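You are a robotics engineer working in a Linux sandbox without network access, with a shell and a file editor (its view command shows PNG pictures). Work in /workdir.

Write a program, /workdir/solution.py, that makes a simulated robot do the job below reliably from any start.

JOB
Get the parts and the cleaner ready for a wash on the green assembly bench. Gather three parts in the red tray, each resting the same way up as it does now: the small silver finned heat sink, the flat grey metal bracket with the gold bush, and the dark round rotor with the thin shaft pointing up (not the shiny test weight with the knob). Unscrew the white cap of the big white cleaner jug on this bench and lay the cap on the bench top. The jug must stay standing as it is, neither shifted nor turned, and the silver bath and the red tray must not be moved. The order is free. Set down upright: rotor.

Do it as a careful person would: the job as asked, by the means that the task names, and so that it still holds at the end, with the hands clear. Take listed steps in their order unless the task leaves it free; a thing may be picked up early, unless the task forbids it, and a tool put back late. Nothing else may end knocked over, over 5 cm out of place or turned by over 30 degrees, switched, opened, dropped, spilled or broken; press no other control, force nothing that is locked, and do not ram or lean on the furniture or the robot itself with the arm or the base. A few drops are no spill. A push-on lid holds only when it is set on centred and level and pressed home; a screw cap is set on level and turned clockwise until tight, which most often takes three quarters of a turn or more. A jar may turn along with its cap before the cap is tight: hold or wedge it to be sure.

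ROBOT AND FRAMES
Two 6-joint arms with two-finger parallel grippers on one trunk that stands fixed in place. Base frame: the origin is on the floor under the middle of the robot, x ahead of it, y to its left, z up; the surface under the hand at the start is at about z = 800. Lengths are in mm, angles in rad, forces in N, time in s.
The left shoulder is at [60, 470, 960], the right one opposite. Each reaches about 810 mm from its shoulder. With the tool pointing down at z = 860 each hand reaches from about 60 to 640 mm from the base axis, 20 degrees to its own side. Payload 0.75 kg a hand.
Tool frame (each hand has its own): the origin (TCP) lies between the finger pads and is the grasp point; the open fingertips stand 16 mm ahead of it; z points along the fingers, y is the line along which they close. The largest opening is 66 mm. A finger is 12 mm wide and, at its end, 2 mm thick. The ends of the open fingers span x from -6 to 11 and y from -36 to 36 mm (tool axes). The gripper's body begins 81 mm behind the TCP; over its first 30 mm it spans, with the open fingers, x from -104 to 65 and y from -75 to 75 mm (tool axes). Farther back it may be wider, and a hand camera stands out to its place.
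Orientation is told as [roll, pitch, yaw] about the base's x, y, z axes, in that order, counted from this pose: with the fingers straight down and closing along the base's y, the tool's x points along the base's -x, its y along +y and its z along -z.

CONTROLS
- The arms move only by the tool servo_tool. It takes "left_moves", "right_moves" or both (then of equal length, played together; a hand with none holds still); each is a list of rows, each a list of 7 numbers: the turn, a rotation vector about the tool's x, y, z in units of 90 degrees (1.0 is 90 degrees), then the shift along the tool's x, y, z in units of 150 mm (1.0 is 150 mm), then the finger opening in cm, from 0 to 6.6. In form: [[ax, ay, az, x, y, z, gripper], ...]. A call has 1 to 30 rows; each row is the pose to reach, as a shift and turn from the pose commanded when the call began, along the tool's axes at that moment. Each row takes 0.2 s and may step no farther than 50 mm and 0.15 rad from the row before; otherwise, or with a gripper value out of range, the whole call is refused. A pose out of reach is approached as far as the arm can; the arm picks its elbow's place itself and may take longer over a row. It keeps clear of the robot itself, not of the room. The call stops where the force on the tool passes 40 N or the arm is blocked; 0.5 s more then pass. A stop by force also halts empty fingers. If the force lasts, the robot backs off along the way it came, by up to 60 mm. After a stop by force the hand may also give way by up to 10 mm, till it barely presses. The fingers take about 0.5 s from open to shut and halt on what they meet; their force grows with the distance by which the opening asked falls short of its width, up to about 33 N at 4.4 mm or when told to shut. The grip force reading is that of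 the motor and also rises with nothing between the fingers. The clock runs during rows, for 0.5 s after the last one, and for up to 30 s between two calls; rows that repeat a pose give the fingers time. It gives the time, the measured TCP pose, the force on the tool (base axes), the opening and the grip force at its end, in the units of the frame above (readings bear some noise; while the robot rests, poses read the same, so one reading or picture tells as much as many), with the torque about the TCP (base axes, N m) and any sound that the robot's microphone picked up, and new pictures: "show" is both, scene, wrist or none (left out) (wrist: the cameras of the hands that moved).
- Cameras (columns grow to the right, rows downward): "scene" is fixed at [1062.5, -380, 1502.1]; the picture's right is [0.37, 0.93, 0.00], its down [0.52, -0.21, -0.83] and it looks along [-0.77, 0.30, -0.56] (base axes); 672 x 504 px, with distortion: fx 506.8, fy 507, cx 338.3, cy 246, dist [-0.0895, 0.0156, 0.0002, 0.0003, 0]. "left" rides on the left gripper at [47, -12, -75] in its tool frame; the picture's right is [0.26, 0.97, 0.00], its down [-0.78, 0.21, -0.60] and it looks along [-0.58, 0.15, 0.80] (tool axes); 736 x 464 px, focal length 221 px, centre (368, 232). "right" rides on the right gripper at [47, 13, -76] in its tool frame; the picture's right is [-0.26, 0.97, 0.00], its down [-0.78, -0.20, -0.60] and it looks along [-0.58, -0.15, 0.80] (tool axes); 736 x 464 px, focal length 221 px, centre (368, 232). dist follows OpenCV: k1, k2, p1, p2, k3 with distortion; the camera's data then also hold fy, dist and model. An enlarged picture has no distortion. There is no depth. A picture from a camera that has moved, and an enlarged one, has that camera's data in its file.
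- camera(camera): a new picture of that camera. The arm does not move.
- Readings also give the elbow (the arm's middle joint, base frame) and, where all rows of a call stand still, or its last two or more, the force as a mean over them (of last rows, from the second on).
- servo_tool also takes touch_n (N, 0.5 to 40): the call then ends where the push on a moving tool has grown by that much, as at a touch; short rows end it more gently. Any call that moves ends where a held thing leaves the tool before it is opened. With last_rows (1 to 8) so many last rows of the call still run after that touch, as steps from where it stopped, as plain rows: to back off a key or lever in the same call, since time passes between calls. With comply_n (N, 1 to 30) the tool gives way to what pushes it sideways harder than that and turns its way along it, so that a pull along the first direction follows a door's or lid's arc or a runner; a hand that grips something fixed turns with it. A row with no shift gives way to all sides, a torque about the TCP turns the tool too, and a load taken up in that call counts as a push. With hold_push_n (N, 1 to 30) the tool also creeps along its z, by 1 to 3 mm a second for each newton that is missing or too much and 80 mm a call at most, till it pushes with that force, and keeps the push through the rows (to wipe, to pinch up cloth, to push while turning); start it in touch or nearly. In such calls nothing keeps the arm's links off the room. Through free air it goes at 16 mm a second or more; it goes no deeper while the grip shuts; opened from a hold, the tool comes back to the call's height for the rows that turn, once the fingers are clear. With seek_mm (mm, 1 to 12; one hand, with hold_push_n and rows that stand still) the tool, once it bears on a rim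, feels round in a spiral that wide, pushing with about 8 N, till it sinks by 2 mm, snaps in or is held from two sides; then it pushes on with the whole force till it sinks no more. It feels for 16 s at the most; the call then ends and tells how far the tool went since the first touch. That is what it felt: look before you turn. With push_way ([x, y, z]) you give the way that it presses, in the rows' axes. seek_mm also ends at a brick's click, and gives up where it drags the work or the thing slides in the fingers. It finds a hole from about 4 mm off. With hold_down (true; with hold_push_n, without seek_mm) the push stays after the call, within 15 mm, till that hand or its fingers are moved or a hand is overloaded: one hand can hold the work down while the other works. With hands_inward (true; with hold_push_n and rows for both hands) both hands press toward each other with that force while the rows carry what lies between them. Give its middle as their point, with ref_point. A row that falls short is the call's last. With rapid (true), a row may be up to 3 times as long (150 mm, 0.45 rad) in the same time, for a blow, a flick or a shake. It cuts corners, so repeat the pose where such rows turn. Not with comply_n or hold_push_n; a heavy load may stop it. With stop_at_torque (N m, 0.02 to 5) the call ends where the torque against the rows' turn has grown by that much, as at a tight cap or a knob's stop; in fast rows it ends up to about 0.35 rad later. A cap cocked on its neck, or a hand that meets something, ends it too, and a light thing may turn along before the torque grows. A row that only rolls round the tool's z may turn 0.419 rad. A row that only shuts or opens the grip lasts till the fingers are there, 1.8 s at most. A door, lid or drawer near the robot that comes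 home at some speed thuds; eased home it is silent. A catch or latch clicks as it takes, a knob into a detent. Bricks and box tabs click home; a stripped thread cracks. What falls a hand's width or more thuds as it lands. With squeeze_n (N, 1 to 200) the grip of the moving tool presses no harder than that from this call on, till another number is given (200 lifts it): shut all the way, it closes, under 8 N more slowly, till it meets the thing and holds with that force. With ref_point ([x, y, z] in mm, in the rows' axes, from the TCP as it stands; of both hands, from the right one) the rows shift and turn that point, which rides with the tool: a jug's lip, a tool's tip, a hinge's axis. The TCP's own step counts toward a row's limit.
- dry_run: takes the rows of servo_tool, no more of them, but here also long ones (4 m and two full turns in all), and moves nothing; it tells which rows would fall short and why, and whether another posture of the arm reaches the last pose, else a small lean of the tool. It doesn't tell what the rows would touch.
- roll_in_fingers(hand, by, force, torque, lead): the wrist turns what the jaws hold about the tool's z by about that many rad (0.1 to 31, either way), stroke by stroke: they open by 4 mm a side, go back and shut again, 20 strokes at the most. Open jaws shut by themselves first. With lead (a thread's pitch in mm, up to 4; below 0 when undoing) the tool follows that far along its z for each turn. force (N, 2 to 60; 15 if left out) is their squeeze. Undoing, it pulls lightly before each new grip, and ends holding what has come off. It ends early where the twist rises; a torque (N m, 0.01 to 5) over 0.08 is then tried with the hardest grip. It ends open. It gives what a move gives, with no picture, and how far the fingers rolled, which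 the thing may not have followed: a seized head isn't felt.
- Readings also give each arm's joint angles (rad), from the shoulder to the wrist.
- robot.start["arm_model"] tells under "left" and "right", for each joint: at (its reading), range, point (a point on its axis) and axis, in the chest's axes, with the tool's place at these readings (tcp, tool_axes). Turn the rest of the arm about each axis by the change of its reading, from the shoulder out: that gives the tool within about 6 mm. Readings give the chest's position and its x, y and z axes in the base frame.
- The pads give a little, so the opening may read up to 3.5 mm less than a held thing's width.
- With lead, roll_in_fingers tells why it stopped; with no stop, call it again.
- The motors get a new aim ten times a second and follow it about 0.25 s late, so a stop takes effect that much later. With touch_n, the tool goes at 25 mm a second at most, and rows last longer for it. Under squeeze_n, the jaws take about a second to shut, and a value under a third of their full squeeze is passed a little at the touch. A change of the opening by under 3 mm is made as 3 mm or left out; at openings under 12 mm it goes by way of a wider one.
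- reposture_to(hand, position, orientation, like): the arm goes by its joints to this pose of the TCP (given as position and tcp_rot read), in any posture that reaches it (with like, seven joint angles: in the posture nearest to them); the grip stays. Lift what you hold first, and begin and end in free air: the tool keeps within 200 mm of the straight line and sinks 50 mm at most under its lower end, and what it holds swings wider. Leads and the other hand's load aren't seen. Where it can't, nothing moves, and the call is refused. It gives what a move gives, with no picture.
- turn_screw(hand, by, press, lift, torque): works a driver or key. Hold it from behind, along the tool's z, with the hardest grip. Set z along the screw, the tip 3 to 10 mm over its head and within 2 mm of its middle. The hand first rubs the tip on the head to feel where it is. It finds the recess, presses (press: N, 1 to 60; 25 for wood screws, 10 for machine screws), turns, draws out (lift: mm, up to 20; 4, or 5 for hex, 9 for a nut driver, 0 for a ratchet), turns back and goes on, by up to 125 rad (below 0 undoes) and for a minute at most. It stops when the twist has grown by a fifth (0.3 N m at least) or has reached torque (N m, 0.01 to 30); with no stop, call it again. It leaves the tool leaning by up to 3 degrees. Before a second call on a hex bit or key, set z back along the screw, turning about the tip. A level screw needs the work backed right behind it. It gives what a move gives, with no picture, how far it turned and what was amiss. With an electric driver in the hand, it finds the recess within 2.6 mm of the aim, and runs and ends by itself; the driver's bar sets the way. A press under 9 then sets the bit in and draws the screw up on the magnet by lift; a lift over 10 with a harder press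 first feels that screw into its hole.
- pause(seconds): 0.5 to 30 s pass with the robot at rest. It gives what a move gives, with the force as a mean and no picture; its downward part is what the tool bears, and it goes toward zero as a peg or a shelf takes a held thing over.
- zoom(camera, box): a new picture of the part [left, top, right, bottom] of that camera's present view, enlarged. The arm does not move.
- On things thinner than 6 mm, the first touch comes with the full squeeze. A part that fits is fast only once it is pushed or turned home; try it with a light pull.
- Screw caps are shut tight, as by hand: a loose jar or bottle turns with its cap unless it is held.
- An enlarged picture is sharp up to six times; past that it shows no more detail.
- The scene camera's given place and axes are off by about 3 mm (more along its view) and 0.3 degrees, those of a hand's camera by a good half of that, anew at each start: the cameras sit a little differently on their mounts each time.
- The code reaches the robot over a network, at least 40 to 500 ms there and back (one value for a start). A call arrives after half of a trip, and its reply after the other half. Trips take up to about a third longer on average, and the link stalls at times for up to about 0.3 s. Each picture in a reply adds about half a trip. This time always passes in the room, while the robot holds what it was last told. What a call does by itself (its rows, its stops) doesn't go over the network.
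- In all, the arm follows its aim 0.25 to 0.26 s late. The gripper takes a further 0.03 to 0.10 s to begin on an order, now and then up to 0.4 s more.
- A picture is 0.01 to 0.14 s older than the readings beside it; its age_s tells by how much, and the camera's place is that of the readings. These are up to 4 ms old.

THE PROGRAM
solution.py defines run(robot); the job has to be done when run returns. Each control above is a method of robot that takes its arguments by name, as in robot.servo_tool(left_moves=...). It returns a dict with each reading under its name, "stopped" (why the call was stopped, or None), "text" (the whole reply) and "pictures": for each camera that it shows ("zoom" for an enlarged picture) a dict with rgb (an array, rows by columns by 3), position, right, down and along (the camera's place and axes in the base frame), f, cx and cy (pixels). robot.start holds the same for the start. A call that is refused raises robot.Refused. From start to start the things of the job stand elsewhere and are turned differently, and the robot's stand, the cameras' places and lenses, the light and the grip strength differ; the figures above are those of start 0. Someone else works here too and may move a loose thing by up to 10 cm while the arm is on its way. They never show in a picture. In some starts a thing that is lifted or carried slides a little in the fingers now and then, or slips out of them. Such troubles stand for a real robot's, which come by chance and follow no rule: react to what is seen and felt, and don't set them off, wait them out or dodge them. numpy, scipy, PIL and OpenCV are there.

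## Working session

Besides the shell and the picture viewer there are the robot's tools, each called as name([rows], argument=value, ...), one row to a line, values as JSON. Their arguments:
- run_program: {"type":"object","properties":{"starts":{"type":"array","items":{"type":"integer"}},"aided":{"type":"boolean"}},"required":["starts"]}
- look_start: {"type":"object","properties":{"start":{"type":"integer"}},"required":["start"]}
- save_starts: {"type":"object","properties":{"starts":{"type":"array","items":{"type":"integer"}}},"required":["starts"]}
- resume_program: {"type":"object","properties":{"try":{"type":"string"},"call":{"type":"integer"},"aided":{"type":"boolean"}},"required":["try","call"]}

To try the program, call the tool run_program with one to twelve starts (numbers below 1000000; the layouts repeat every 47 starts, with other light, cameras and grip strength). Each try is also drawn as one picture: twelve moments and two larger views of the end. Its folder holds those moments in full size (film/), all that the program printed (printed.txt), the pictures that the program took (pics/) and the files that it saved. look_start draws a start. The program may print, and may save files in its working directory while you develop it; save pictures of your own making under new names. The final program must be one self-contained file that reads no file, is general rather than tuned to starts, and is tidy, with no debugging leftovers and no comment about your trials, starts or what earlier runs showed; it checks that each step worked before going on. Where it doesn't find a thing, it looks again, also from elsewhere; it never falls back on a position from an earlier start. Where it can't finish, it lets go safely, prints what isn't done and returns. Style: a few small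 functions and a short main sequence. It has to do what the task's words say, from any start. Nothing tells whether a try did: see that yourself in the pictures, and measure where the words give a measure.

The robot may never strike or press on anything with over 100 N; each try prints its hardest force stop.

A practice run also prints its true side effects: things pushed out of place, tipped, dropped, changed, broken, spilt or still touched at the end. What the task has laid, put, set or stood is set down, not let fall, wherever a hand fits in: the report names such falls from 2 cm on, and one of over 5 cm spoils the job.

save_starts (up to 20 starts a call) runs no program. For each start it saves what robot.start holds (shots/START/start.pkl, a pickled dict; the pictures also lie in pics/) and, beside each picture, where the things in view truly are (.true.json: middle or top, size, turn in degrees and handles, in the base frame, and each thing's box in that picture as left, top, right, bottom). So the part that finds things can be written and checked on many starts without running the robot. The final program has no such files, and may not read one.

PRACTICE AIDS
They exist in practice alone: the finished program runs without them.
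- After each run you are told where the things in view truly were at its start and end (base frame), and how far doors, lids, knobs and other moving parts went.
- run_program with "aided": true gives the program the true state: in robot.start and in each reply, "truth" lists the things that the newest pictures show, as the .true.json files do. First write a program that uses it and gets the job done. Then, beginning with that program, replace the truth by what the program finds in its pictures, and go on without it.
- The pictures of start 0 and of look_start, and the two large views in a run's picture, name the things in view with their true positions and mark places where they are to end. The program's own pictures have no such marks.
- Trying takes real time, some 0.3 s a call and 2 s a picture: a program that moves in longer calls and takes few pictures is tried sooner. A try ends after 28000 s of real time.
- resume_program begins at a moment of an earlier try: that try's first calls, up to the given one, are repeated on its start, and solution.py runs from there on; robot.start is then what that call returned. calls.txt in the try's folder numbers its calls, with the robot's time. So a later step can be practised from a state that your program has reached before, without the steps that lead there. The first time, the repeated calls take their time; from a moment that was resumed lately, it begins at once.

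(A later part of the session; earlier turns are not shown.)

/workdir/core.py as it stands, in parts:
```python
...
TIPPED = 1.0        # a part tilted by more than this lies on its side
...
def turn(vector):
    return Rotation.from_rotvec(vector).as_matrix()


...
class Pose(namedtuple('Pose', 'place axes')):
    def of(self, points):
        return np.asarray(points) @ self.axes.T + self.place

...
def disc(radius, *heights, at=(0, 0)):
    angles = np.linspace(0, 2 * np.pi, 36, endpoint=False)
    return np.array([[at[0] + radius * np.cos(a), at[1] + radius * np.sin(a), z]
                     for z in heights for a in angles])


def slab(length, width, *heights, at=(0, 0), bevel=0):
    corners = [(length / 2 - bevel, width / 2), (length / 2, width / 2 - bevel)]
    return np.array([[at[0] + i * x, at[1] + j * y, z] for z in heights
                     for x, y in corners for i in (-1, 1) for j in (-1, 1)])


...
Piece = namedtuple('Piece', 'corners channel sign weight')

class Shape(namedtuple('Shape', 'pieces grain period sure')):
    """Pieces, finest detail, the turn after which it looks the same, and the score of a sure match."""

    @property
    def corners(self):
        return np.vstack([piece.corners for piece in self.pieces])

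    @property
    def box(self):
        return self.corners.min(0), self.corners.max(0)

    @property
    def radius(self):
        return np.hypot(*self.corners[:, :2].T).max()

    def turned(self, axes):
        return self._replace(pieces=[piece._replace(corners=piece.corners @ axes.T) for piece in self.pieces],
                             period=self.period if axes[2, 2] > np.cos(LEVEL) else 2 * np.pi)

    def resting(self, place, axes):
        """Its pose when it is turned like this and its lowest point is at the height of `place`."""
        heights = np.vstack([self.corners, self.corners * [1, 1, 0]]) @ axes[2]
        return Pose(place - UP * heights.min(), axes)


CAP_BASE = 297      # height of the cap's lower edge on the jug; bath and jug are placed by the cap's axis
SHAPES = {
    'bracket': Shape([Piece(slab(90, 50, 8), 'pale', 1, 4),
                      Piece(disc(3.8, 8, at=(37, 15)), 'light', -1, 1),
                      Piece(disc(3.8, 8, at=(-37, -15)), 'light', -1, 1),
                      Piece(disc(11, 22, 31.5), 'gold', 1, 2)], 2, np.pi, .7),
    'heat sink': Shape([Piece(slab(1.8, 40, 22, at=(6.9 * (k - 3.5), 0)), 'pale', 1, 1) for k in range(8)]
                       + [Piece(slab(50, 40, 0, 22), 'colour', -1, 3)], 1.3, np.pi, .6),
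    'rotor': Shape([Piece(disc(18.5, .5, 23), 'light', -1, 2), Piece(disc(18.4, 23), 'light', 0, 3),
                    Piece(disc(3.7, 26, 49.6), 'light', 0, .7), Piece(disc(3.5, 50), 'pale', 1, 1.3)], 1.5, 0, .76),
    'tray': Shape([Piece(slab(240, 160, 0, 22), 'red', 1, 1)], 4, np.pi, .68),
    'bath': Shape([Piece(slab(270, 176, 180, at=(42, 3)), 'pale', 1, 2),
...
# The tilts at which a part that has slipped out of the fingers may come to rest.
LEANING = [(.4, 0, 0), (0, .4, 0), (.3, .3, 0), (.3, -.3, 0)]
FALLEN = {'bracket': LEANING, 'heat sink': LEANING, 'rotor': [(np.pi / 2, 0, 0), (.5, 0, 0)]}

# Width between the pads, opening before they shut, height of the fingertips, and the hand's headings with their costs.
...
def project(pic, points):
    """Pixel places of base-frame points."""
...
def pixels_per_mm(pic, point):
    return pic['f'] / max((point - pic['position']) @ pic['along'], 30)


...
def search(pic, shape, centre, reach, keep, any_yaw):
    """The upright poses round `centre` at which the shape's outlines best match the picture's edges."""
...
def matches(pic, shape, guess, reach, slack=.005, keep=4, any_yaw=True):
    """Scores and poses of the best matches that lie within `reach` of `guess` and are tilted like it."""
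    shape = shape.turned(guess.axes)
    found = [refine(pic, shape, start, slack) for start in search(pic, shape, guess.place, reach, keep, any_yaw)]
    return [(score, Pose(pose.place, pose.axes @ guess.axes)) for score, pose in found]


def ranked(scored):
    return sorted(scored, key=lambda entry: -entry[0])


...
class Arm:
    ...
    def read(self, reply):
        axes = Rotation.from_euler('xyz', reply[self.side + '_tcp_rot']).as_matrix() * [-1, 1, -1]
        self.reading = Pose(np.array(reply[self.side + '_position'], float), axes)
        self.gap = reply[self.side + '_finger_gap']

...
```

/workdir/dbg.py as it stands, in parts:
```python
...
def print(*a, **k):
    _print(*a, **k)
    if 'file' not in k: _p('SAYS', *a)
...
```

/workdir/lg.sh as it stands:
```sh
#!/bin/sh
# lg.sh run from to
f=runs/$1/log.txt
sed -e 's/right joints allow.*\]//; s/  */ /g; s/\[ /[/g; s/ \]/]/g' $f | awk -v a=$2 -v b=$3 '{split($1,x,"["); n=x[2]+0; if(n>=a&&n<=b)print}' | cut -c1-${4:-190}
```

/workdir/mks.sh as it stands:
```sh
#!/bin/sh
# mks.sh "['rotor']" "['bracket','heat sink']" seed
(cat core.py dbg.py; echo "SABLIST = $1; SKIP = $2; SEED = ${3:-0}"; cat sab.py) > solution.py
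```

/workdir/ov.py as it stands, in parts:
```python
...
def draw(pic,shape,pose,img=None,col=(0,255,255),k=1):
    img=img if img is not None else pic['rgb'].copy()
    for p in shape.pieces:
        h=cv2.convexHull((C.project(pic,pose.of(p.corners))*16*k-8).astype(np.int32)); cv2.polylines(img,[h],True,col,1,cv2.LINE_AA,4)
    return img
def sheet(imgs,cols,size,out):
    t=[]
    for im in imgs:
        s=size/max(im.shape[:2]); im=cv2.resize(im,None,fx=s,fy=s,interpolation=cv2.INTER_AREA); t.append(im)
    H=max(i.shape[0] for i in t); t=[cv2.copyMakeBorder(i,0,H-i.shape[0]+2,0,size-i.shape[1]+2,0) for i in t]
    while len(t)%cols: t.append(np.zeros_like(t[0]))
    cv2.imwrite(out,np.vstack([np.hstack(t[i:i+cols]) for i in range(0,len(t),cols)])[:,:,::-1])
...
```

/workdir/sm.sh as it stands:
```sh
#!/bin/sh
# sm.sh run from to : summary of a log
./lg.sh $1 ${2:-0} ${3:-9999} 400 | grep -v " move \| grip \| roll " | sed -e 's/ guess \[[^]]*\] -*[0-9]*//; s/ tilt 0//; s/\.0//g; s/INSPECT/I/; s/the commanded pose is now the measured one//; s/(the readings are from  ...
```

```bash
cd /workdir && python - <<'E'
import re,glob,collections,numpy as np
F=collections.defaultdict(list)
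for f in sorted(glob.glob('runs/02[2-5]_*/log.txt')):
    for l in open(f):
        m=re.search(r'(FIND|INSPECT \d+) ([a-z ]+) \[([^\]]*)\] (.)',l)
        if not m or not m[3]: continue
        sc=[float(x) for x in m[3].split(',')]
        if m[4]!='[': continue
        k=m[1].split()[0]
        F[k,m[2]].append((max(sc[1:] if k=='FIND' and len(sc)>1 else sc),f.split('/')[1]+' '+l[:6]))
for k,v in sorted(F.items()):
    v.sort(); print(k,len(v),'median',v[len(v)//2][0],v[:5])
E
for s in 6 10; do echo == $s; ./sm.sh 027_start$s 15 999 175 | grep "TILT\|tilt\|SAYS\|MOVED\|TEXT" | sed 's/ skew.*//' | cut -c1-165; done
```

```text
('FIND', 'bath') 27 median 0.64 [(0.55, '022_start5 [3 1s]'), (0.55, '025_start19 [15 0s'), (0.57, '025_start22 [2 0s]'), (0.58, '024_start14 [2 0s]'), (0.59, '024_start12 [2 0s]')]
('FIND', 'bracket') 65 median 0.89 [(0.8, '025_start3 [124 1'), (0.8, '025_start3 [155 2'), (0.8, '025_start3 [185 2'), (0.8, '025_start3 [59 91'), (0.8, '025_start3 [91 13')]
('FIND', 'heat sink') 64 median 0.83 [(0.63, '024_start14 [62 77'), (0.63, '024_start14 [93 11'), (0.66, '025_start17 [61 98'), (0.68, '022_start2 [63 88'), (0.68, '022_start2 [97 13')]
('FIND', 'rotor') 48 median 0.83 [(0.71, '022_start9 [75 10'), (0.76, '022_start9 [115 1'), (0.76, '022_start9 [159 2'), (0.76, '022_start9 [206 2'), (0.78, '025_start16 [66 88')]
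('FIND', 'tray') 65 median 0.94 [(0.63, '024_start8 [170 2'), (0.64, '024_start8 [62 88'), (0.75, '025_start1 [151 2'), (0.75, '025_start1 [54 91'), (0.83, '025_start3 [206 3')]
('INSPECT', 'bath') 10 median 0.58 [(0.56, '025_start1 [5 6s]'), (0.56, '025_start3 [5 6s]'), (0.57, '025_start19 [18 11'), (0.58, '025_start13 [5 7s]'), (0.58, '025_start21 [5 8s]')]
('INSPECT', 'bracket') 111 median 0.92 [(0.68, '022_start9 [166 2'), (0.75, '022_start29 [134 1'), (0.76, '025_start3 [192 2'), (0.76, '025_start7 [98 13'), (0.81, '022_start9 [244 3')]
('INSPECT', 'cap') 53 median 0.84 [(0.67, '024_start11 [9 9s]'), (0.67, '024_start15 [9 10s'), (0.67, '025_start20 [9 8s]'), (0.67, '025_start21 [9 14s'), (0.68, '024_start10 [9 11s')]
('INSPECT', 'heat sink') 119 median 0.88 [(0.82, '024_start14 [99 12'), (0.82, '025_start17 [67 11'), (0.83, '024_start14 [101 1'), (0.84, '025_start3 [180 2'), (0.84, '025_start3 [407 5')]
('INSPECT', 'jug') 17 median 0.69 [(0.56, '022_start31 [6 6s]'), (0.58, '022_start29 [6 6s]'), (0.61, '024_start4 [5 8s]'), (0.65, '022_start9 [6 7s]'), (0.65, '024_start13 [28 48')]
('INSPECT', 'rotor') 117 median 0.82 [(0.63, '025_start7 [69 98'), (0.68, '022_start9 [81 12'), (0.71, '025_start16 [70 10'), (0.71, '025_start7 [67 96'), (0.72, '025_start20 [66 89')]
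('INSPECT', 'tray') 65 median 0.94 [(0.8, '024_start11 [55 78'), (0.82, '025_start3 [406 5'), (0.83, '024_start10 [55 77'), (0.83, '025_start3 [210 3'), (0.83, '025_start3 [311 4')]
== 6
[28 31s] SAYS gather: SABOTAGE
[58 64s] TEXT / stopped in row 6 (right hand): the held thing left the tool; 
[58 64s] SAYS gather: stopped in row 6 (right hand): the held thing left the tool; 
[92 106s] SAYS gather: SABOTAGE
[124 122s] FIND rotor [0.61, 0.45, 0.45, 0.62, 0.57, 0.45, 0.55, 0.47, 0.45, 0.54, 0.48, 0.47] False true [499, -378, 818] -149 tilt 90
[135 122s] FIND rotor [0.57, 0.57, 0.56, 0.58, 0.54, 0.55, 0.68, 0.69, 0.69, 0.65, 0.64, 0.64] [486.7 -358. 817.7] 19 TILT 89 true [499, -378, 818] -149 tilt 90
[140 139s] I 11 rotor [0.71, 0.71, 0.71, 0.71, 0.71] [482.8 -356. 818.8] -26 TILT 88 TILT 89 true [499, -378, 818] -149 tilt 90
[144 143s] I 12 rotor [0.72, 0.72, 0.72, 0.72, 0.72] [484. -355.5 818.5] -40 TILT 88 TILT 88 true [499, -378, 818] -149 tilt 90
== 10
[33 41s] TEXT / stops so far: 1, the hardest at 40 N / stopped in row 18 (right hand): the force on the tool passed its limit at 40 N ; 
[36 48s] SAYS gather: SABOTAGE
[67 68s] FIND rotor [0.63, 0.45, 0.41, 0.52, 0.45, 0.46, 0.55, 0.45, 0.44, 0.51, 0.36, 0.53] False true [619, -97, 818] -164 tilt 90
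[71 68s] FIND rotor [0.56, 0.62, 0.64, 0.44] [610.2 -77.6 823.] 17 TILT 87 true [619, -97, 818] -164 tilt 90
[76 83s] I 5 rotor [0.6, 0.61, 0.61, 0.61, 0.61] [606. -75.8 821.6] 74 TILT 88 TILT 87 true [619, -97, 818] -164 tilt 90
[81 88s] I 6 rotor [0.71, 0.71, 0.72, 0.72, 0.71] [606.4 -75.2 822.2] 103 TILT 90 TILT 88 true [619, -97, 818] -164 tilt 90
[119 139s] SAYS gather: SABOTAGE
[154 180s] SAYS gather: SABOTAGE
[179 196s] FIND heat sink [0.6, 0.48, 0.27, 0.51, 0.48, 0.51, 0.48, 0.47, 0.3, 0.31] [403.7 -210.2 800.] 36 true [408, -206, 816] -145 tilt 13
```

```bash
cd /workdir && ls runs/027_start10/pics | sed -n '60,75p'; cat runs/027_start10/pics/$(ls runs/027_start10/pics | grep 'zoom.json' | sed -n 30p) | head -c 700; cat rein.py | head -30
```

```text
071_zoom.png
072_zoom.json
072_zoom.png
073_zoom.json
073_zoom.png
075_zoom.json
075_zoom.png
076_zoom.json
076_zoom.png
077_zoom.json
077_zoom.png
078_zoom.json
078_zoom.png
079_zoom.json
079_zoom.png
080_scene.json
{"position": [1203.5, 139.6, 1520.6], "right": [-0.1243, 0.9922, 0.0], "down": [0.5622, 0.0704, -0.824], "along": [-0.8176, -0.1024, -0.5666], "f": 3906.5, "cx": 1410.2, "cy": -107.5, "age_s": 0.073}import glob,pickle,numpy as np,core as C
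from scipy.spatial.transform import Rotation as R
class Stub(C.Arm):
    def __init__(s,d):
        s.d=d; s.shoulder=np.array([60,470 if d['side']=='left' else -470,960.]); s.skew=np.eye(3); s.reading=C.Pose(d['tcp'],np.eye(3))
    def look(s,*a): return s.d['pic']
scores=[]
_m=C.matches
def m(*a,**k):
    r=_m(*a,**k); scores.append(max(x[0] for x in r)); return r
C.matches=m
def rerun(f,guess=None):
    d=pickle.load(open(f,'rb')); a=Stub(d); scores.clear()
    try: p=a.inspect(d['name'],guess or C.Pose(*d['guess']))
    except C.Trouble: p=None
    return d,p,np.degrees(R.from_matrix(a.skew).as_rotvec()),list(scores)
```

```bash
cd /workdir && cat > t20.py <<'E'
import glob,json,cv2,numpy as np,core as C,ov,pickle,sys
from core import *
def load(f):
    j=json.load(open(f)); p={k:(np.array(v) if isinstance(v,list) else v) for k,v in j.items()}
    p['rgb']=cv2.imread(f[:-5]+'.png')[...,::-1].copy(); return p
# run, call range, true centre, origin (hand's frame)
cases=[('026_start0',26,71,[543,-218],[559,-224]),('026_start4',26,67,[699,-365],[704,-337]),('026_start6',24,69,[422,-398],[440,-371]),
('027_start4',105,127,[623,-204],None),('027_start4',335,353,[644,-275],[655,-252]),('027_start8',141,162,[488,-241],[483,-220]),('027_start6',113,135,[499,-378],[484,-356]),('027_start10',56,71,[619,-97],[606,-75])]
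R=SHAPES['rotor']
V={'A':R.pieces,
 'B':[Piece(disc(18.5,.5,23),'light',-1,3),Piece(disc(3.7,26,49.6),'light',0,1.5)],
 'C':[Piece(disc(18.5,.5,23),'light',-1,3),Piece(disc(3.7,26,49.6),'colour',-1,1),Piece(disc(3.7,26,49.6),'light',0,1)],
 'D':[Piece(disc(18.5,.5,23),'light',-1,3),Piece(disc(3.7,26,49.6),'colour',-1,2)],
 'E':[Piece(disc(18.5,.5,23),'light',-1,3),Piece(disc(3.7,26,49.6),'pale',1,2)],
}
imgs=[]
for run,a,b,c,o in cases:
    best=None
    for f in sorted(glob.glob(f'runs/{run}/pics/*_zoom.json')):
        n=int(f.split('/')[-1][:3])
        if not a<=n<=b: continue
        p=load(f); px=project(p,[*c,818]); d=np.linalg.norm(px-np.array(p['rgb'].shape[1::-1])/2)
        if p['f']>2000 and d<130 and (best is None or d<best[0]): best=(d,p)
    if best is None: print(run,'none'); continue
    p=best[1]; line=run
    for k,pcs in V.items():
        sh=R._replace(pieces=pcs)
        m=ranked(matches(p,sh,sh.resting(np.array([*c,800.]),turn([np.pi/2,0,0])),40,.07,8))
        top=m[0]; other=[s for s,q in m if q.axes[:,2]@top[1].axes[:,2]<.85]
        d=np.degrees(np.arctan2(top[1].axes[1,2],top[1].axes[0,2]))
        line+=f' | {k} {top[0]:.2f} {other[0] if other else 0:.2f} {d:4.0f}'
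        if k in 'AD':
            im=ov.draw(p,sh,top[1]); x,y=project(p,[*c,818]).astype(int); r=int(55*pixels_per_mm(p,np.array([*c,818.])))
            imgs.append(im[max(y-r,0):y+r,max(x-r,0):x+r])
    print(line, 'true', o and round(np.degrees(np.arctan2(c[1]-o[1],c[0]-o[0]))))
ov.sheet(imgs,4,300,'v/a.png')
E
python t20.py
```

```text
026_start0 | A 0.72 0.51  133 | B 0.81 0.69  132 | C 0.76 0.58  132 | D 0.60 0.54  132 | E 0.54 0.52   27 true 159
026_start4 | A 0.61 0.53  -94 | B 0.83 0.63  -94 | C 0.84 0.57  -94 | D 0.85 0.56  -94 | E 0.88 0.49  -94 true -100
026_start6 | A 0.63 0.61 -131 | B 0.72 0.67 -132 | C 0.72 0.56 -132 | D 0.74 0.56 -132 | E 0.60 0.58 -135 true -124
027_start4 none
027_start4 none
027_start8 none
027_start6 none
027_start10 | A 0.61 0.60  -71 | B 0.76 0.66  -74 | C 0.78 0.59  -74 | D 0.84 0.43  -75 | E 0.85 0.61  -75 true -59
```

View /workdir/v/a.png

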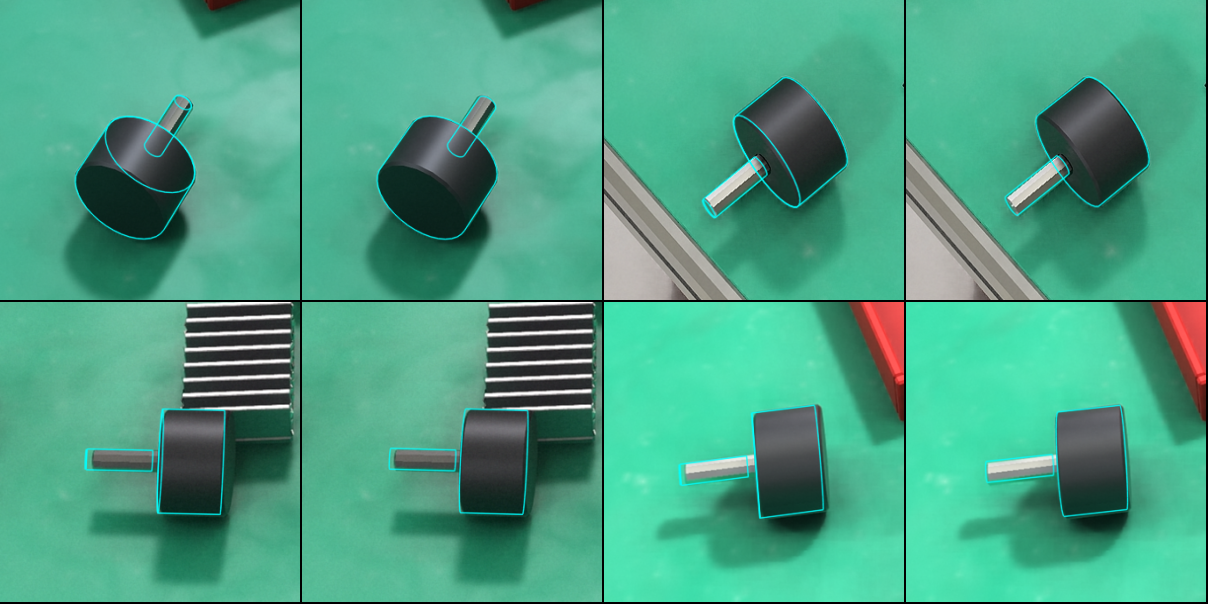

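```bash
cd /workdir; ls runs/027_start4/pics | wc -l; ls runs/027_start4/pics | grep json | tr '\n' ' ' | cut -c1-600; echo; ls runs/027_start10/pics | grep json | tr '\n' ' ' | cut -c1-900
```

```text
750
000_left.json 000_right.json 000_scene.json 001_zoom.json 002_zoom.json 003_zoom.json 004_zoom.json 008_zoom.json 012_zoom.json 013_zoom.json 014_zoom.json 015_zoom.json 017_zoom.json 018_zoom.json 019_zoom.json 023_zoom.json 028_zoom.json 046_zoom.json 048_zoom.json 052_zoom.json 056_zoom.json 057_zoom.json 058_zoom.json 059_zoom.json 060_zoom.json 062_zoom.json 063_zoom.json 064_zoom.json 065_zoom.json 066_zoom.json 068_zoom.json 069_zoom.json 070_zoom.json 071_zoom.json 072_zoom.json 074_zoom.json 078_zoom.json 080_zoom.json 105_zoom.json 106_zoom.json 109_zoom.json 113_zoom.json 114_zoom.j

000_left.json 000_right.json 000_scene.json 001_zoom.json 002_zoom.json 003_zoom.json 004_zoom.json 008_zoom.json 011_zoom.json 012_zoom.json 013_zoom.json 014_zoom.json 016_zoom.json 017_zoom.json 018_zoom.json 022_zoom.json 028_zoom.json 052_zoom.json 053_zoom.json 058_zoom.json 061_zoom.json 062_zoom.json 064_zoom.json 065_zoom.json 066_zoom.json 067_zoom.json 068_zoom.json 069_zoom.json 070_zoom.json 071_zoom.json 072_zoom.json 073_zoom.json 075_zoom.json 076_zoom.json 077_zoom.json 078_zoom.json 079_zoom.json 080_scene.json 081_zoom.json 082_zoom.json 083_zoom.json 084_zoom.json 085_zoom.json 089_zoom.json 095_zoom.json 113_zoom.json 119_zoom.json 120_zoom.json 121_zoom.json 122_zoom.json 123_zoom.json 124_zoom.json 125_zoom.json 130_zoom.json 132_zoom.json 147_zoom.json 148_zoom.json 152_zoom.json 155_zoom.json 156_zoom.json 158_zoom.json 159_zoom.json 160_zoom.json 161_zoom.json 1
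```

```bash
cd /workdir && python - <<'E'
s=open('t20.py').read()
s=s.replace("if not a<=n<=b: continue","if not a+8<=n<=b+60: continue").replace("for run,a,b,c,o in cases:","for run,a,b,c,o in cases[3:7]:").replace("if k in 'AD'","if k in 'C'")
s=s.replace("if p['f']>2000 and d<130","if p['position'][2]>1300 and p['f']>2000 and d<130")
s+='''
for spec in '026_start0:5 026_start0:6 026_start4:11 026_start4:12 026_start6:16 026_start6:17 027_start4:13 027_start4:14 027_start4:17 027_start4:18 027_start8:8 027_start8:9 027_start6:11 027_start6:12 027_start10:5 027_start10:6'.split():
    d=ov.load(spec); line=spec
    for k in 'ABC':
        sh=R._replace(pieces=V[k]); m=ranked(matches(d['pic'],sh,Pose(*d['guess']),40,.07,2,False))[0]
        line+=f" | {k} {m[0]:.2f} {m[1].of([0,0,11.5]).round(1)} {np.degrees(np.arctan2(m[1].axes[1,2],m[1].axes[0,2])):.0f} {np.degrees(m[1].tilt):.0f}"
    imgs.append(ov.draw(d['pic'],sh,m[1])); print(line)
ov.sheet(imgs,5,260,'v/a.png')
'''
open('t21.py','w').write(s)
E
python t21.py
```

```text
027_start4 | A 0.63 0.56  105 | B 0.81 0.65  -75 | C 0.77 0.58  -76 | D 0.84 0.56  -76 | E 0.78 0.54  -76 true None
027_start4 | A 0.59 0.53 -129 | B 0.73 0.57 -129 | C 0.70 0.48 -129 | D 0.70 0.35 -130 | E 0.75 0.51 -130 true -116
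027_start8 | A 0.72 0.65  -66 | B 0.78 0.67  -65 | C 0.75 0.62  -65 | D 0.76 0.54  -66 | E 0.72 0.63  -66 true -77
027_start6 | A 0.69 0.65  -59 | B 0.82 0.65  -59 | C 0.81 0.59  -59 | D 0.80 0.56  -59 | E 0.84 0.61  -59 true -56
026_start0:5 | A 0.74 [ 552.3 -214.4  821.4] 134 90 | B 0.78 [ 552.4 -214.5  821.3] 134 91 | C 0.68 [ 552.5 -214.6  821.3] 134 91
026_start0:6 | A 0.70 [ 551.  -215.6  820.1] 133 90 | B 0.81 [ 551.2 -215.7  820. ] 134 91 | C 0.71 [ 551.2 -215.8  820. ] 134 91
026_start4:11 | A 0.75 [ 702.7 -347.8  822.4] -94 89 | B 0.81 [ 702.6 -348.4  823.4] -94 89 | C 0.81 [ 702.7 -348.1  822.9] -94 89
026_start4:12 | A 0.79 [ 703.4 -348.4  823.3] -93 92 | B 0.82 [ 703.7 -348.   822.1] -94 92 | C 0.82 [ 703.7 -348.   822.2] -93 92
026_start6:16 | A 0.62 [ 432.4 -379.3  819.3] -134 90 | B 0.77 [ 432.9 -378.9  818.2] -132 89 | C 0.70 [ 433.  -378.9  817.9] -132 89
026_start6:17 | A 0.73 [ 432.7 -379.5  821.1] -134 95 | B 0.75 [ 432.5 -379.7  822.5] -135 95 | C 0.70 [ 432.6 -379.6  822.1] -134 95
027_start4:13 | A 0.70 [ 618.4 -199.7  824.8] 104 90 | B 0.69 [ 619.3 -201.6  823.4] 101 96 | C 0.63 [ 618.7 -200.7  824.1] 103 93
027_start4:14 | A 0.60 [ 619.5 -199.7  819.4] 102 90 | B 0.69 [ 619.2 -198.6  819.5] 105 86 | C 0.62 [ 619.2 -198.7  819.4] 106 87
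027_start4:17 | A 0.73 [ 648.4 -261.9  822.8] -125 91 | B 0.77 [ 648.6 -261.5  822.6] -125 92 | C 0.73 [ 648.6 -261.5  822.6] -125 91
027_start4:18 | A 0.84 [ 647.9 -262.   822.4] -125 92 | B 0.81 [ 648.2 -261.6  822.2] -125 92 | C 0.78 [ 648.1 -261.7  822.3] -125 92
027_start8:8 | A 0.69 [ 489.3 -229.5  820.6] -65 90 | B 0.58 [ 493.2 -240.7  817. ] -62 86 | C 0.66 [ 489.4 -230.   821.3] -65 91
027_start8:9 | A 0.80 [ 487.6 -230.8  820.4] -66 91 | B 0.80 [ 486.3 -228.1  818.9] -66 91 | C 0.65 [ 487.  -229.6  820.1] -66 95
027_start6:11 | A 0.71 [ 488.9 -365.8  819.1] -58 88 | B 0.83 [ 489.1 -366.   819.4] -58 89 | C 0.79 [ 489.  -365.9  819.3] -58 89
027_start6:12 | A 0.72 [ 490.1 -365.1  818.6] -57 88 | B 0.82 [ 490.3 -365.3  819.3] -57 88 | C 0.83 [ 490.2 -365.2  819. ] -56 88
027_start10:5 | A 0.60 [609.1 -86.9 822. ] -74 88 | B 0.81 [609.4 -86.3 821. ] -75 87 | C 0.81 [609.5 -86.1 820.7] -75 87
027_start10:6 | A 0.71 [609.6 -86.2 821.7] -75 89 | B 0.76 [609.6 -86.1 821.6] -75 88 | C 0.77 [609.7 -86.1 821.6] -74 88
```

View /workdir/v/a.png

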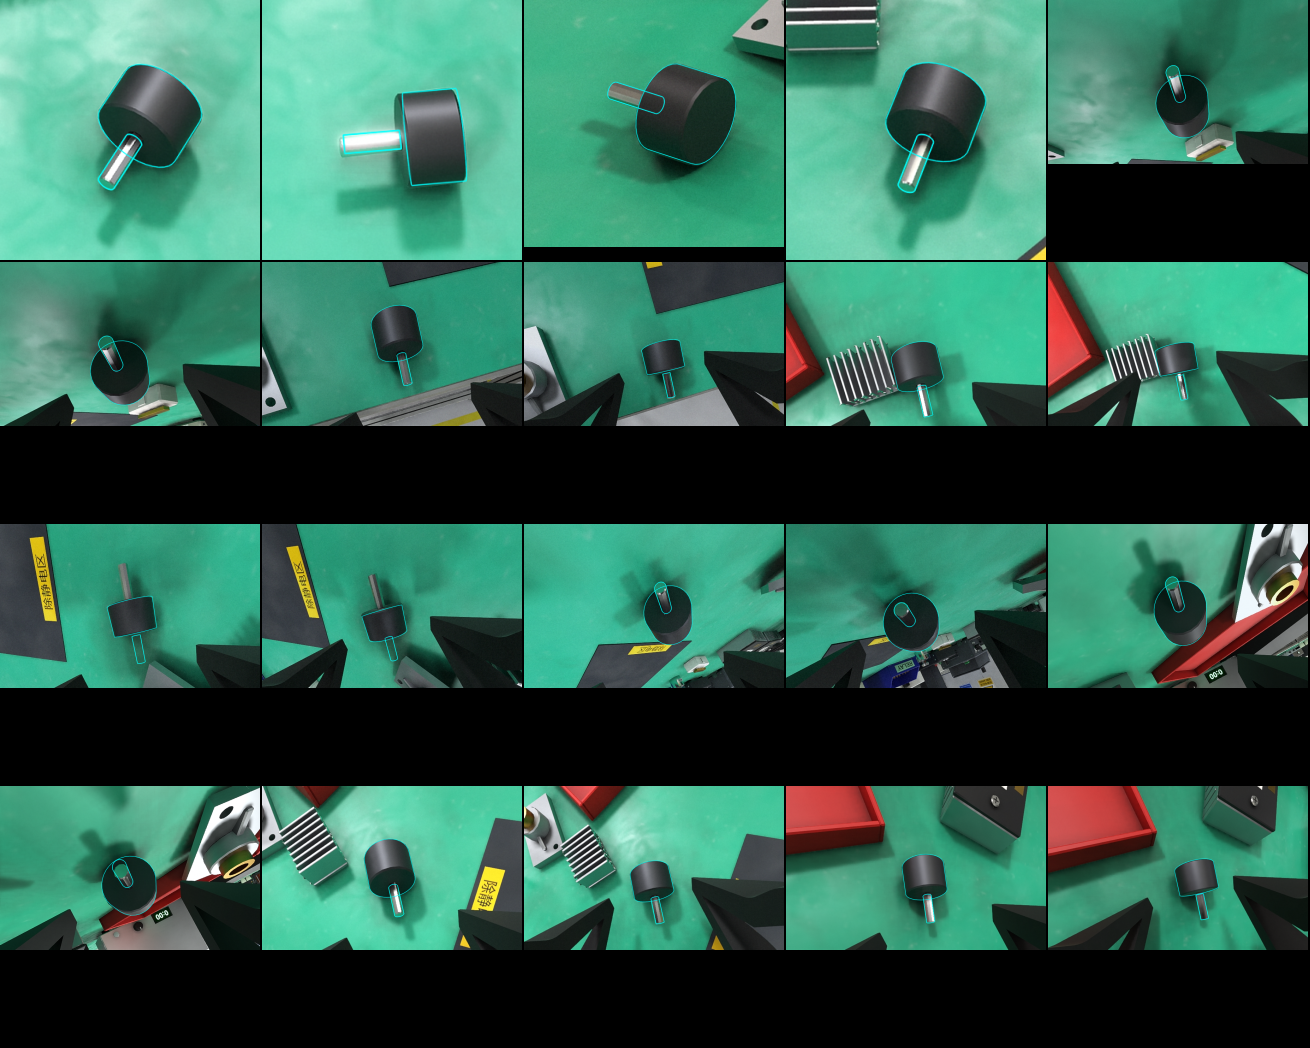

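```bash
cd /workdir && python - <<'E'
s=open('core.py').read()
def rep(old,new):
    global s
    assert s.count(old)==1,(s.count(old),old)
    s=s.replace(old,new)
rep('''class Shape(namedtuple('Shape', 'pieces grain period sure')):
    """Pieces, finest detail, the turn after which it looks the same, and the score of a sure match."""
''','''class Shape(namedtuple('Shape', 'pieces grain period sure lying', defaults=[()])):
    """Pieces, finest detail, the turn after which it looks the same, the score of a sure match,
    and the pieces that show when it lies on its side."""
''')
rep("""        return self._replace(pieces=[piece._replace(corners=piece.corners @ axes.T) for piece in self.pieces],
""","""        pieces = self.lying if self.lying and axes[2, 2] < np.cos(TIPPED) else self.pieces
        return self._replace(pieces=[piece._replace(corners=piece.corners @ axes.T) for piece in pieces],
""")
rep("""    'heat sink': Shape([Piece(slab(1.8, 40, 22, at=(6.9 * (k - 3.5), 0)), 'pale', 1, 1) for k in range(8)]
                       + [Piece(slab(50, 40, 0, 22), 'colour', -1, 3)], 1.3, np.pi, .6),
""","""    'heat sink': Shape([SINK] + [Piece(slab(1.8, 40, 22, at=(x, 0)), 'pale', 1, 1) for x in FINS], 1.3, np.pi, .72,
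                       [SINK] + [Piece(slab(1.8, 0, 4, 22, at=(x, 20)), 'pale', 1, 1) for x in FINS]),
""")
rep("""1.3)], 1.5, 0, .76),
""","""1.3)], 1.5, 0, .76,
                   [Piece(disc(18.5, .5, 23), 'light', -1, 3), Piece(disc(3.7, 26, 49.6), 'light', 0, 1),
                    Piece(disc(3.7, 26, 49.6), 'colour', -1, 1)]),
""")
rep("SHAPES = {","SINK, FINS = Piece(slab(50, 40, 0, 22), 'colour', -1, 3), 6.9 * np.arange(-3.5, 4)\nSHAPES = {")
rep("""LEANING = [(.4, 0, 0), (0, .4, 0), (.3, .3, 0), (.3, -.3, 0)]
FALLEN = {'bracket': LEANING, 'heat sink': LEANING, 'rotor': [(np.pi / 2, 0, 0), (.5, 0, 0)]}
""","""LYING, LEANING = [(np.pi / 2, 0, 0)], [(.4, 0, 0), (0, .4, 0), (.3, .3, 0), (.3, -.3, 0)]
FALLEN = {'bracket': LEANING, 'heat sink': LYING + LEANING, 'rotor': LYING}
""")
open('core.py','w').write(s)
E
cat > t22.py <<'E'
import glob,json,cv2,numpy as np,core as C,ov
from core import *
def load(f):
    j=json.load(open(f)); p={k:(np.array(v) if isinstance(v,list) else v) for k,v in j.items()}
    p['rgb']=cv2.imread(f[:-5]+'.png')[...,::-1].copy(); return p
S=SHAPES['heat sink']; imgs=[]
def go(p,c,tag):
    line=tag
    for t in [(0,0,0)]+FALLEN['heat sink']:
        m=ranked(matches(p,S,S.resting(np.array([*c,800.]),turn(t)),30,.07,6)); top=m[0]
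        line+=f' | {top[0]:.2f}'
        if t==LYING[0]:
            other=[s for s,q in m if q.axes[:,2]@top[1].axes[:,2]<.85]; line+=f' ({other[0] if other else 0:.2f})'
            im=ov.draw(p,S._replace(pieces=S.lying),top[1]); x,y=project(p,top[1].of([0,0,11])).astype(int); r=int(50*pixels_per_mm(p,np.array([*c,818.])))
            imgs.append(im[max(y-r,0):y+r,max(x-r,0):x+r])
    print(line)
for run,a,b,c in [('027_start4',55,110,[512,-147]),('027_start8',290,450,[278,-249]),('027_start8',520,640,[296,-234])]:
    best=None
    for f in sorted(glob.glob(f'runs/{run}/pics/*_zoom.json')):
        n=int(f.split('/')[-1][:3])
        if not a<=n<=b: continue
        p=load(f); px=project(p,[*c,818]); d=np.linalg.norm(px-np.array(p['rgb'].shape[1::-1])/2)
        if p['position'][2]>1300 and p['f']>1800 and d<130 and (best is None or d<best[0]): best=(d,p)
    go(best[1],c,run)
for spec in '027_start4:25 027_start4:28 027_start4:29 027_start8:21 027_start8:33'.split():
    d=ov.load(spec); go(d['pic'],d['guess'][0][:2],spec)
ov.sheet(imgs,4,320,'v/a.png')
E
python t22.py
```

```text
027_start4 | 0.51 | 0.78 (0.67) | 0.63 | 0.50 | 0.66 | 0.45
027_start8 | 0.43 | 0.69 (0.64) | 0.62 | 0.36 | 0.36 | 0.48
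027_start8 | 0.51 | 0.72 (0.63) | 0.73 | 0.42 | 0.42 | 0.63
027_start4:25 | 0.34 | 0.84 (0.74) | 0.40 | 0.41 | 0.50 | 0.50
027_start4:28 | 0.35 | 0.87 (0.74) | 0.51 | 0.44 | 0.53 | 0.52
027_start4:29 | 0.36 | 0.82 (0.73) | 0.49 | 0.45 | 0.54 | 0.48
027_start8:21 | 0.34 | 0.80 (0.70) | 0.49 | 0.43 | 0.49 | 0.45
027_start8:33 | 0.44 | 0.76 (0.69) | 0.52 | 0.38 | 0.45 | 0.44
```

View /workdir/v/a.png

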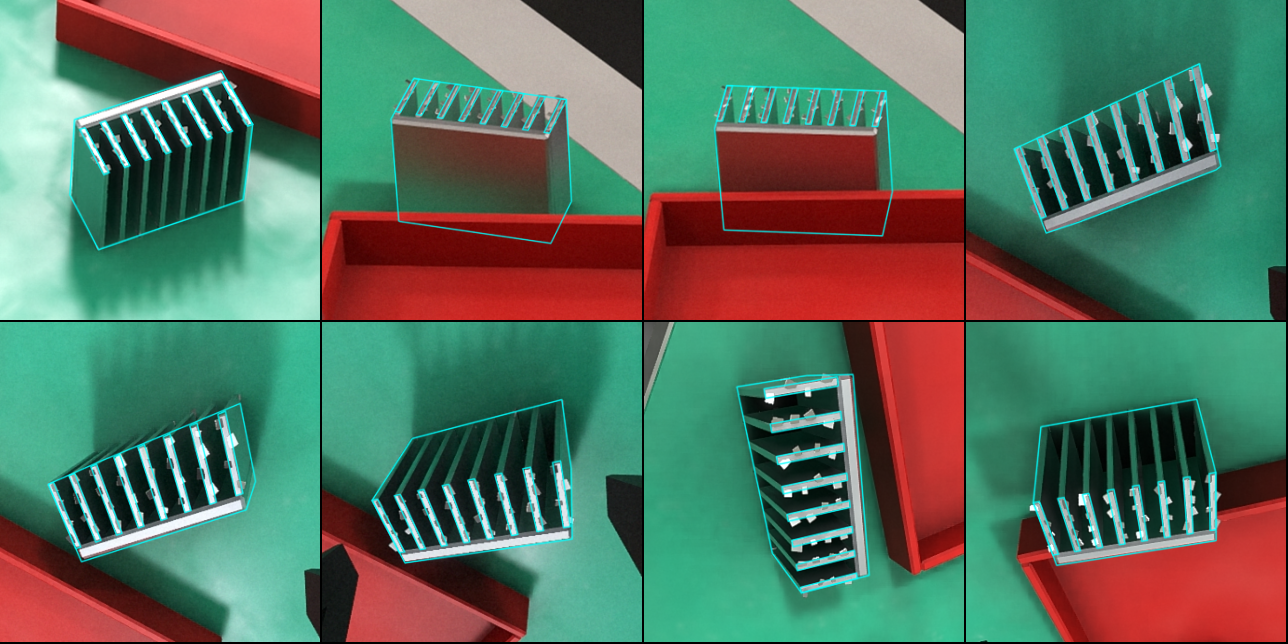

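```bash
cd /workdir && python - <<'E'
s=open('core.py').read()
old="""                       [SINK] + [Piece(slab(1.8, 0, 4, 22, at=(x, 20)), 'pale', 1, 1) for x in FINS]),
"""
new="""                       [SINK, Piece(slab(50, 0, 0, 4, at=(0, 20)), 'pale', 1, 3)]
                       + [Piece(slab(1.8, 0, 4, 22, at=(x, 20)), 'pale', 1, 1) for x in FINS]),
"""
assert old in s; open('core.py','w').write(s.replace(old,new))
E
python t22.py; python - <<'E'
import re,glob,numpy as np
for f in sorted(glob.glob('/workdir/runs/0[12]*/log.txt')):
    if '026_' in f or '027_' in f: continue
    last={}; 
    for l in open(f):
        m=re.search(r'(FIND|INSPECT \d+) (bracket|heat sink|rotor|tray) .*true \[([^\]]*)\]',l)
        if ' grip 0 ' in l: last={}
        if m:
            p=np.array(eval(m[3]))
            if m[2] in last and np.linalg.norm(p-last[m[2]])>8: print(f.split('/')[-2],l[:12],m[2],last[m[2]],p)
            last[m[2]]=p
E
./mks.sh "['rotor','heat sink']" "[]" 1
```

```text
027_start4 | 0.51 | 0.77 (0.59) | 0.63 | 0.50 | 0.66 | 0.45
027_start8 | 0.43 | 0.71 (0.56) | 0.62 | 0.36 | 0.36 | 0.48
027_start8 | 0.51 | 0.74 (0.57) | 0.73 | 0.42 | 0.42 | 0.63
027_start4:25 | 0.34 | 0.85 (0.67) | 0.40 | 0.41 | 0.50 | 0.50
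027_start4:28 | 0.35 | 0.85 (0.66) | 0.51 | 0.44 | 0.53 | 0.52
027_start4:29 | 0.36 | 0.80 (0.61) | 0.49 | 0.45 | 0.54 | 0.48
027_start8:21 | 0.34 | 0.79 (0.64) | 0.49 | 0.43 | 0.49 | 0.45
027_start8:33 | 0.44 | 0.77 (0.61) | 0.52 | 0.38 | 0.45 | 0.44
```

run_program(starts=[4,8,11,12], aided=true)

```text
start 4: the program ran to its end; ended at 782 s after 439 calls; force stops 1, the hardest at 40 N; side effects: rough sink tipped; picture: runs/028_start4/film.png
truly, at the start (base frame, mm): heat sink middle [550.0, -185.0, 811.0], turned 124.0 degrees; tray middle [475.0, 13.0, 811.0], turned -68.0 degrees; bracket middle [571.0, -334.0, 811.0], turned -89.0 degrees; magnet rotor middle [692.0, -319.0, 825.0], turned -166.0 degrees; cleaner jug middle [499.0, 305.0, 997.0], turned 0.0 degrees; assembly bench top top [754.0, 500.0, 800.0], turned -90.0 degrees; cleaner jug cap middle [454.0, 305.0, 1108.0], turned 0.0 degrees; ultrasonic bath middle [495.0, 309.0, 890.0], turned 0.0 degrees
truly, at the end (base frame, mm): heat sink middle [532.0, -167.0, 811.0], turned -154.0 degrees; tray middle [475.0, 13.0, 811.0], turned -68.0 degrees; bracket middle [467.0, 32.0, 815.0], turned -149.0 degrees; magnet rotor middle [492.0, -50.0, 829.0], turned -15.0 degrees; cleaner jug middle [499.0, 305.0, 997.0], turned 0.0 degrees; assembly bench top top [754.0, 500.0, 800.0], turned -90.0 degrees; cleaner jug cap middle [454.0, 305.0, 1108.0], turned 0.0 degrees; ultrasonic bath middle [495.0, 309.0, 890.0], turned 0.0 degrees
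truly, parts that move: bracket bush slides from 0 (shut) to 8 (open) mm: 0 at the start, 0 to 0 on the way, 0 at the end; ultrasonic bath timer knob turns from 0 (shut) to 270 (open) degrees: 0 at the start, 0 to 0 on the way, 0 at the end; ultrasonic bath power button slides from 0 (shut) to 2 (open) mm: -0 at the start, -0 to -0 on the way, -0 at the end; control unit lid turns from 0 (shut) to 110 (open) degrees: -0 at the start, -0 to -0 on the way, -0 at the end; connector pin row slides from 0 (shut) to 6 (open) mm: 0 at the start, 0 to 0 on the way, 0 at the end; control unit screw slides from 0 (shut) to 6 (open) mm: 6 at the start, 6 to 6 on the way, 6 at the end; ioniser power switch turns from 0 (shut) to 90 (open) degrees: 0 at the start, 0 to 0 on the way, 0 at the end; control unit lid turns from 0 (shut) to 110 (open) degrees: -0 at the start, -0 to -0 on the way, -0 at the end
gather: SABOTAGE
gather: SABOTAGE
gather: not found: heat sink
gather: not found: heat sink
gather: not found: heat sink
gather: not found: heat sink
gather: not found: heat sink
gather: not found: heat sink
Not done: the heat sink is not known to be in its place.

start 8: the program ran to its end; ended at 848 s after 500 calls; force stops 0; side effects: rough sink tipped; picture: runs/028_start8/film.png
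truly, at the start (base frame, mm): heat sink middle [357.0, -506.0, 811.0], turned 121.0 degrees; tray middle [349.0, -113.0, 811.0], turned -132.0 degrees; bracket middle [557.0, -457.0, 811.0], turned 75.0 degrees; magnet rotor middle [572.0, -302.0, 825.0], turned 29.0 degrees; cleaner jug middle [349.0, 154.0, 997.0], turned 0.0 degrees; cleaner jug cap middle [304.0, 154.0, 1108.0], turned 0.0 degrees; bracket bush middle [557.0, -457.0, 823.0], slid to 0.0 (shut 0.0, open 8.0); ultrasonic bath middle [345.0, 158.0, 890.0], turned 0.0 degrees; cover middle [549.0, 523.0, 805.0], turned -89.0 degrees; loaded housing middle [545.0, 381.0, 811.0], turned -90.0 degrees; circuit board middle [545.0, 381.0, 810.0], turned -90.0 degrees
truly, at the end (base frame, mm): 
truly, parts that move: bracket bush slides from 0 (shut) to 8 (open) mm: 0 at the start, 0 to 0 on the way, 0 at the end; control unit screw slides from 0 (shut) to 6 (open) mm: 6 at the start, 0 to 6 on the way, 0 at the end; ultrasonic bath power button slides from 0 (shut) to 2 (open) mm: -0 at the start, -0 to -0 on the way, -0 at the end; control unit lid turns from 0 (shut) to 110 (open) degrees: -0 at the start, -0 to -0 on the way, -0 at the end; connector pin row slides from 0 (shut) to 6 (open) mm: 0 at the start, 0 to 0 on the way, 0 at the end; ultrasonic bath timer knob turns from 0 (shut) to 270 (open) degrees: 0 at the start, 0 to 0 on the way, 0 at the end; ioniser power switch turns from 0 (shut) to 90 (open) degrees: 0 at the start, 0 to 0 on the way, 0 at the end; ioniser rotor turns from 0 (shut) to 360 (open) degrees: -0 at the start, -0 to -0 on the way, -0 at the end
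gather: SABOTAGE
gather: SABOTAGE
gather: not found: heat sink
gather: not found: heat sink
gather: not found: heat sink
gather: not found: heat sink
gather: not found: heat sink
gather: not found: heat sink
Not done: the heat sink is not known to be in its place.

start 11: the program ran to its end; ended at 631 s after 492 calls; force stops 3, the hardest at 40 N; side effects: rough sink tipped; picture: runs/028_start11/film.png
truly, at the start (base frame, mm): heat sink middle [370.0, -211.0, 811.0], turned -119.0 degrees; tray middle [404.0, 29.0, 811.0], turned -72.0 degrees; bracket middle [583.0, -191.0, 811.0], turned 137.0 degrees; magnet rotor middle [594.0, -284.0, 825.0], turned -166.0 degrees; cleaner jug middle [399.0, 266.0, 997.0], turned 0.0 degrees; assembly bench top top [654.0, 350.0, 800.0], turned -90.0 degrees; cleaner jug cap middle [354.0, 266.0, 1108.0], turned 0.0 degrees; ultrasonic bath middle [395.0, 270.0, 890.0], turned 0.0 degrees
truly, at the end (base frame, mm): heat sink middle [443.0, -108.0, 831.0], turned -70.0 degrees; tray middle [404.0, 29.0, 811.0], turned -72.0 degrees; bracket middle [409.0, 49.0, 815.0], turned -134.0 degrees; magnet rotor middle [428.0, -38.0, 829.0], turned -172.0 degrees; cleaner jug middle [399.0, 266.0, 997.0], turned 0.0 degrees; assembly bench top top [654.0, 350.0, 800.0], turned -90.0 degrees; cleaner jug cap middle [354.0, 266.0, 1108.0], turned 0.0 degrees; ultrasonic bath middle [395.0, 270.0, 890.0], turned 0.0 degrees
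truly, parts that move: ultrasonic bath timer knob turns from 0 (shut) to 270 (open) degrees: 0 at the start, 0 to 0 on the way, 0 at the end; bracket bush slides from 0 (shut) to 8 (open) mm: 0 at the start, 0 to 0 on the way, 0 at the end; control unit screw slides from 0 (shut) to 6 (open) mm: 6 at the start, 0 to 6 on the way, 6 at the end; ultrasonic bath power button slides from 0 (shut) to 2 (open) mm: -0 at the start, -0 to -0 on the way, -0 at the end; control unit lid turns from 0 (shut) to 110 (open) degrees: -0 at the start, -0 to -0 on the way, -0 at the end; connector pin row slides from 0 (shut) to 6 (open) mm: 0 at the start, 0 to 0 on the way, 0 at the end; ioniser power switch turns from 0 (shut) to 90 (open) degrees: 0 at the start, 0 to 0 on the way, 0 at the end; ioniser rotor turns from 0 (shut) to 360 (open) degrees: -0 at the start, -0 to -0 on the way, -0 at the end
gather: SABOTAGE
gather: SABOTAGE
gather: the hand does not see the rotor where it was expected
gather: the hand does not see the heat sink where it was expected
gather: the hand does not see the heat sink where it was expected
gather: not found: heat sink
gather: not found: heat sink
gather: not found: heat sink
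Not done: the heat sink is not known to be in its place.

start 12: the program ran to its end; ended at 692 s after 540 calls; force stops 0; side effects: rough sink tipped; picture: runs/028_start12/film.png
truly, at the start (base frame, mm): heat sink middle [394.0, -398.0, 811.0], turned 132.0 degrees; tray middle [406.0, -50.0, 811.0], turned -27.0 degrees; bracket middle [571.0, -380.0, 811.0], turned 83.0 degrees; magnet rotor middle [595.0, -151.0, 825.0], turned -128.0 degrees; cleaner jug middle [399.0, 216.0, 997.0], turned 0.0 degrees; assembly bench top top [654.0, 300.0, 800.0], turned -90.0 degrees; cleaner jug cap middle [354.0, 216.0, 1108.0], turned 0.0 degrees; ultrasonic bath middle [395.0, 220.0, 890.0], turned 0.0 degrees; bracket bush middle [571.0, -380.0, 823.0], slid to 0.0 (shut 0.0, open 8.0)
truly, at the end (base frame, mm): 
truly, parts that move: bracket bush slides from 0 (shut) to 8 (open) mm: 0 at the start, 0 to 0 on the way, 0 at the end; ultrasonic bath timer knob turns from 0 (shut) to 270 (open) degrees: 0 at the start, 0 to 0 on the way, 0 at the end; control unit screw slides from 0 (shut) to 6 (open) mm: 6 at the start, 0 to 6 on the way, 6 at the end; control unit lid turns from 0 (shut) to 110 (open) degrees: -0 at the start, -0 to -0 on the way, -0 at the end; ultrasonic bath power button slides from 0 (shut) to 2 (open) mm: -0 at the start, -0 to -0 on the way, -0 at the end; connector pin row slides from 0 (shut) to 6 (open) mm: 0 at the start, 0 to 0 on the way, 0 at the end; control unit lid turns from 0 (shut) to 110 (open) degrees: -0 at the start, -0 to -0 on the way, -0 at the end; control unit lid turns from 0 (shut) to 110 (open) degrees: -0 at the start, -0 to -0 on the way, -0 at the end
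gather: SABOTAGE
gather: SABOTAGE
gather: not found: heat sink, rotor
gather: not found: heat sink, rotor
gather: not found: heat sink
gather: not found: heat sink
gather: not found: heat sink
gather: not found: heat sink
Not done: the heat sink is not known to be in its place.
```

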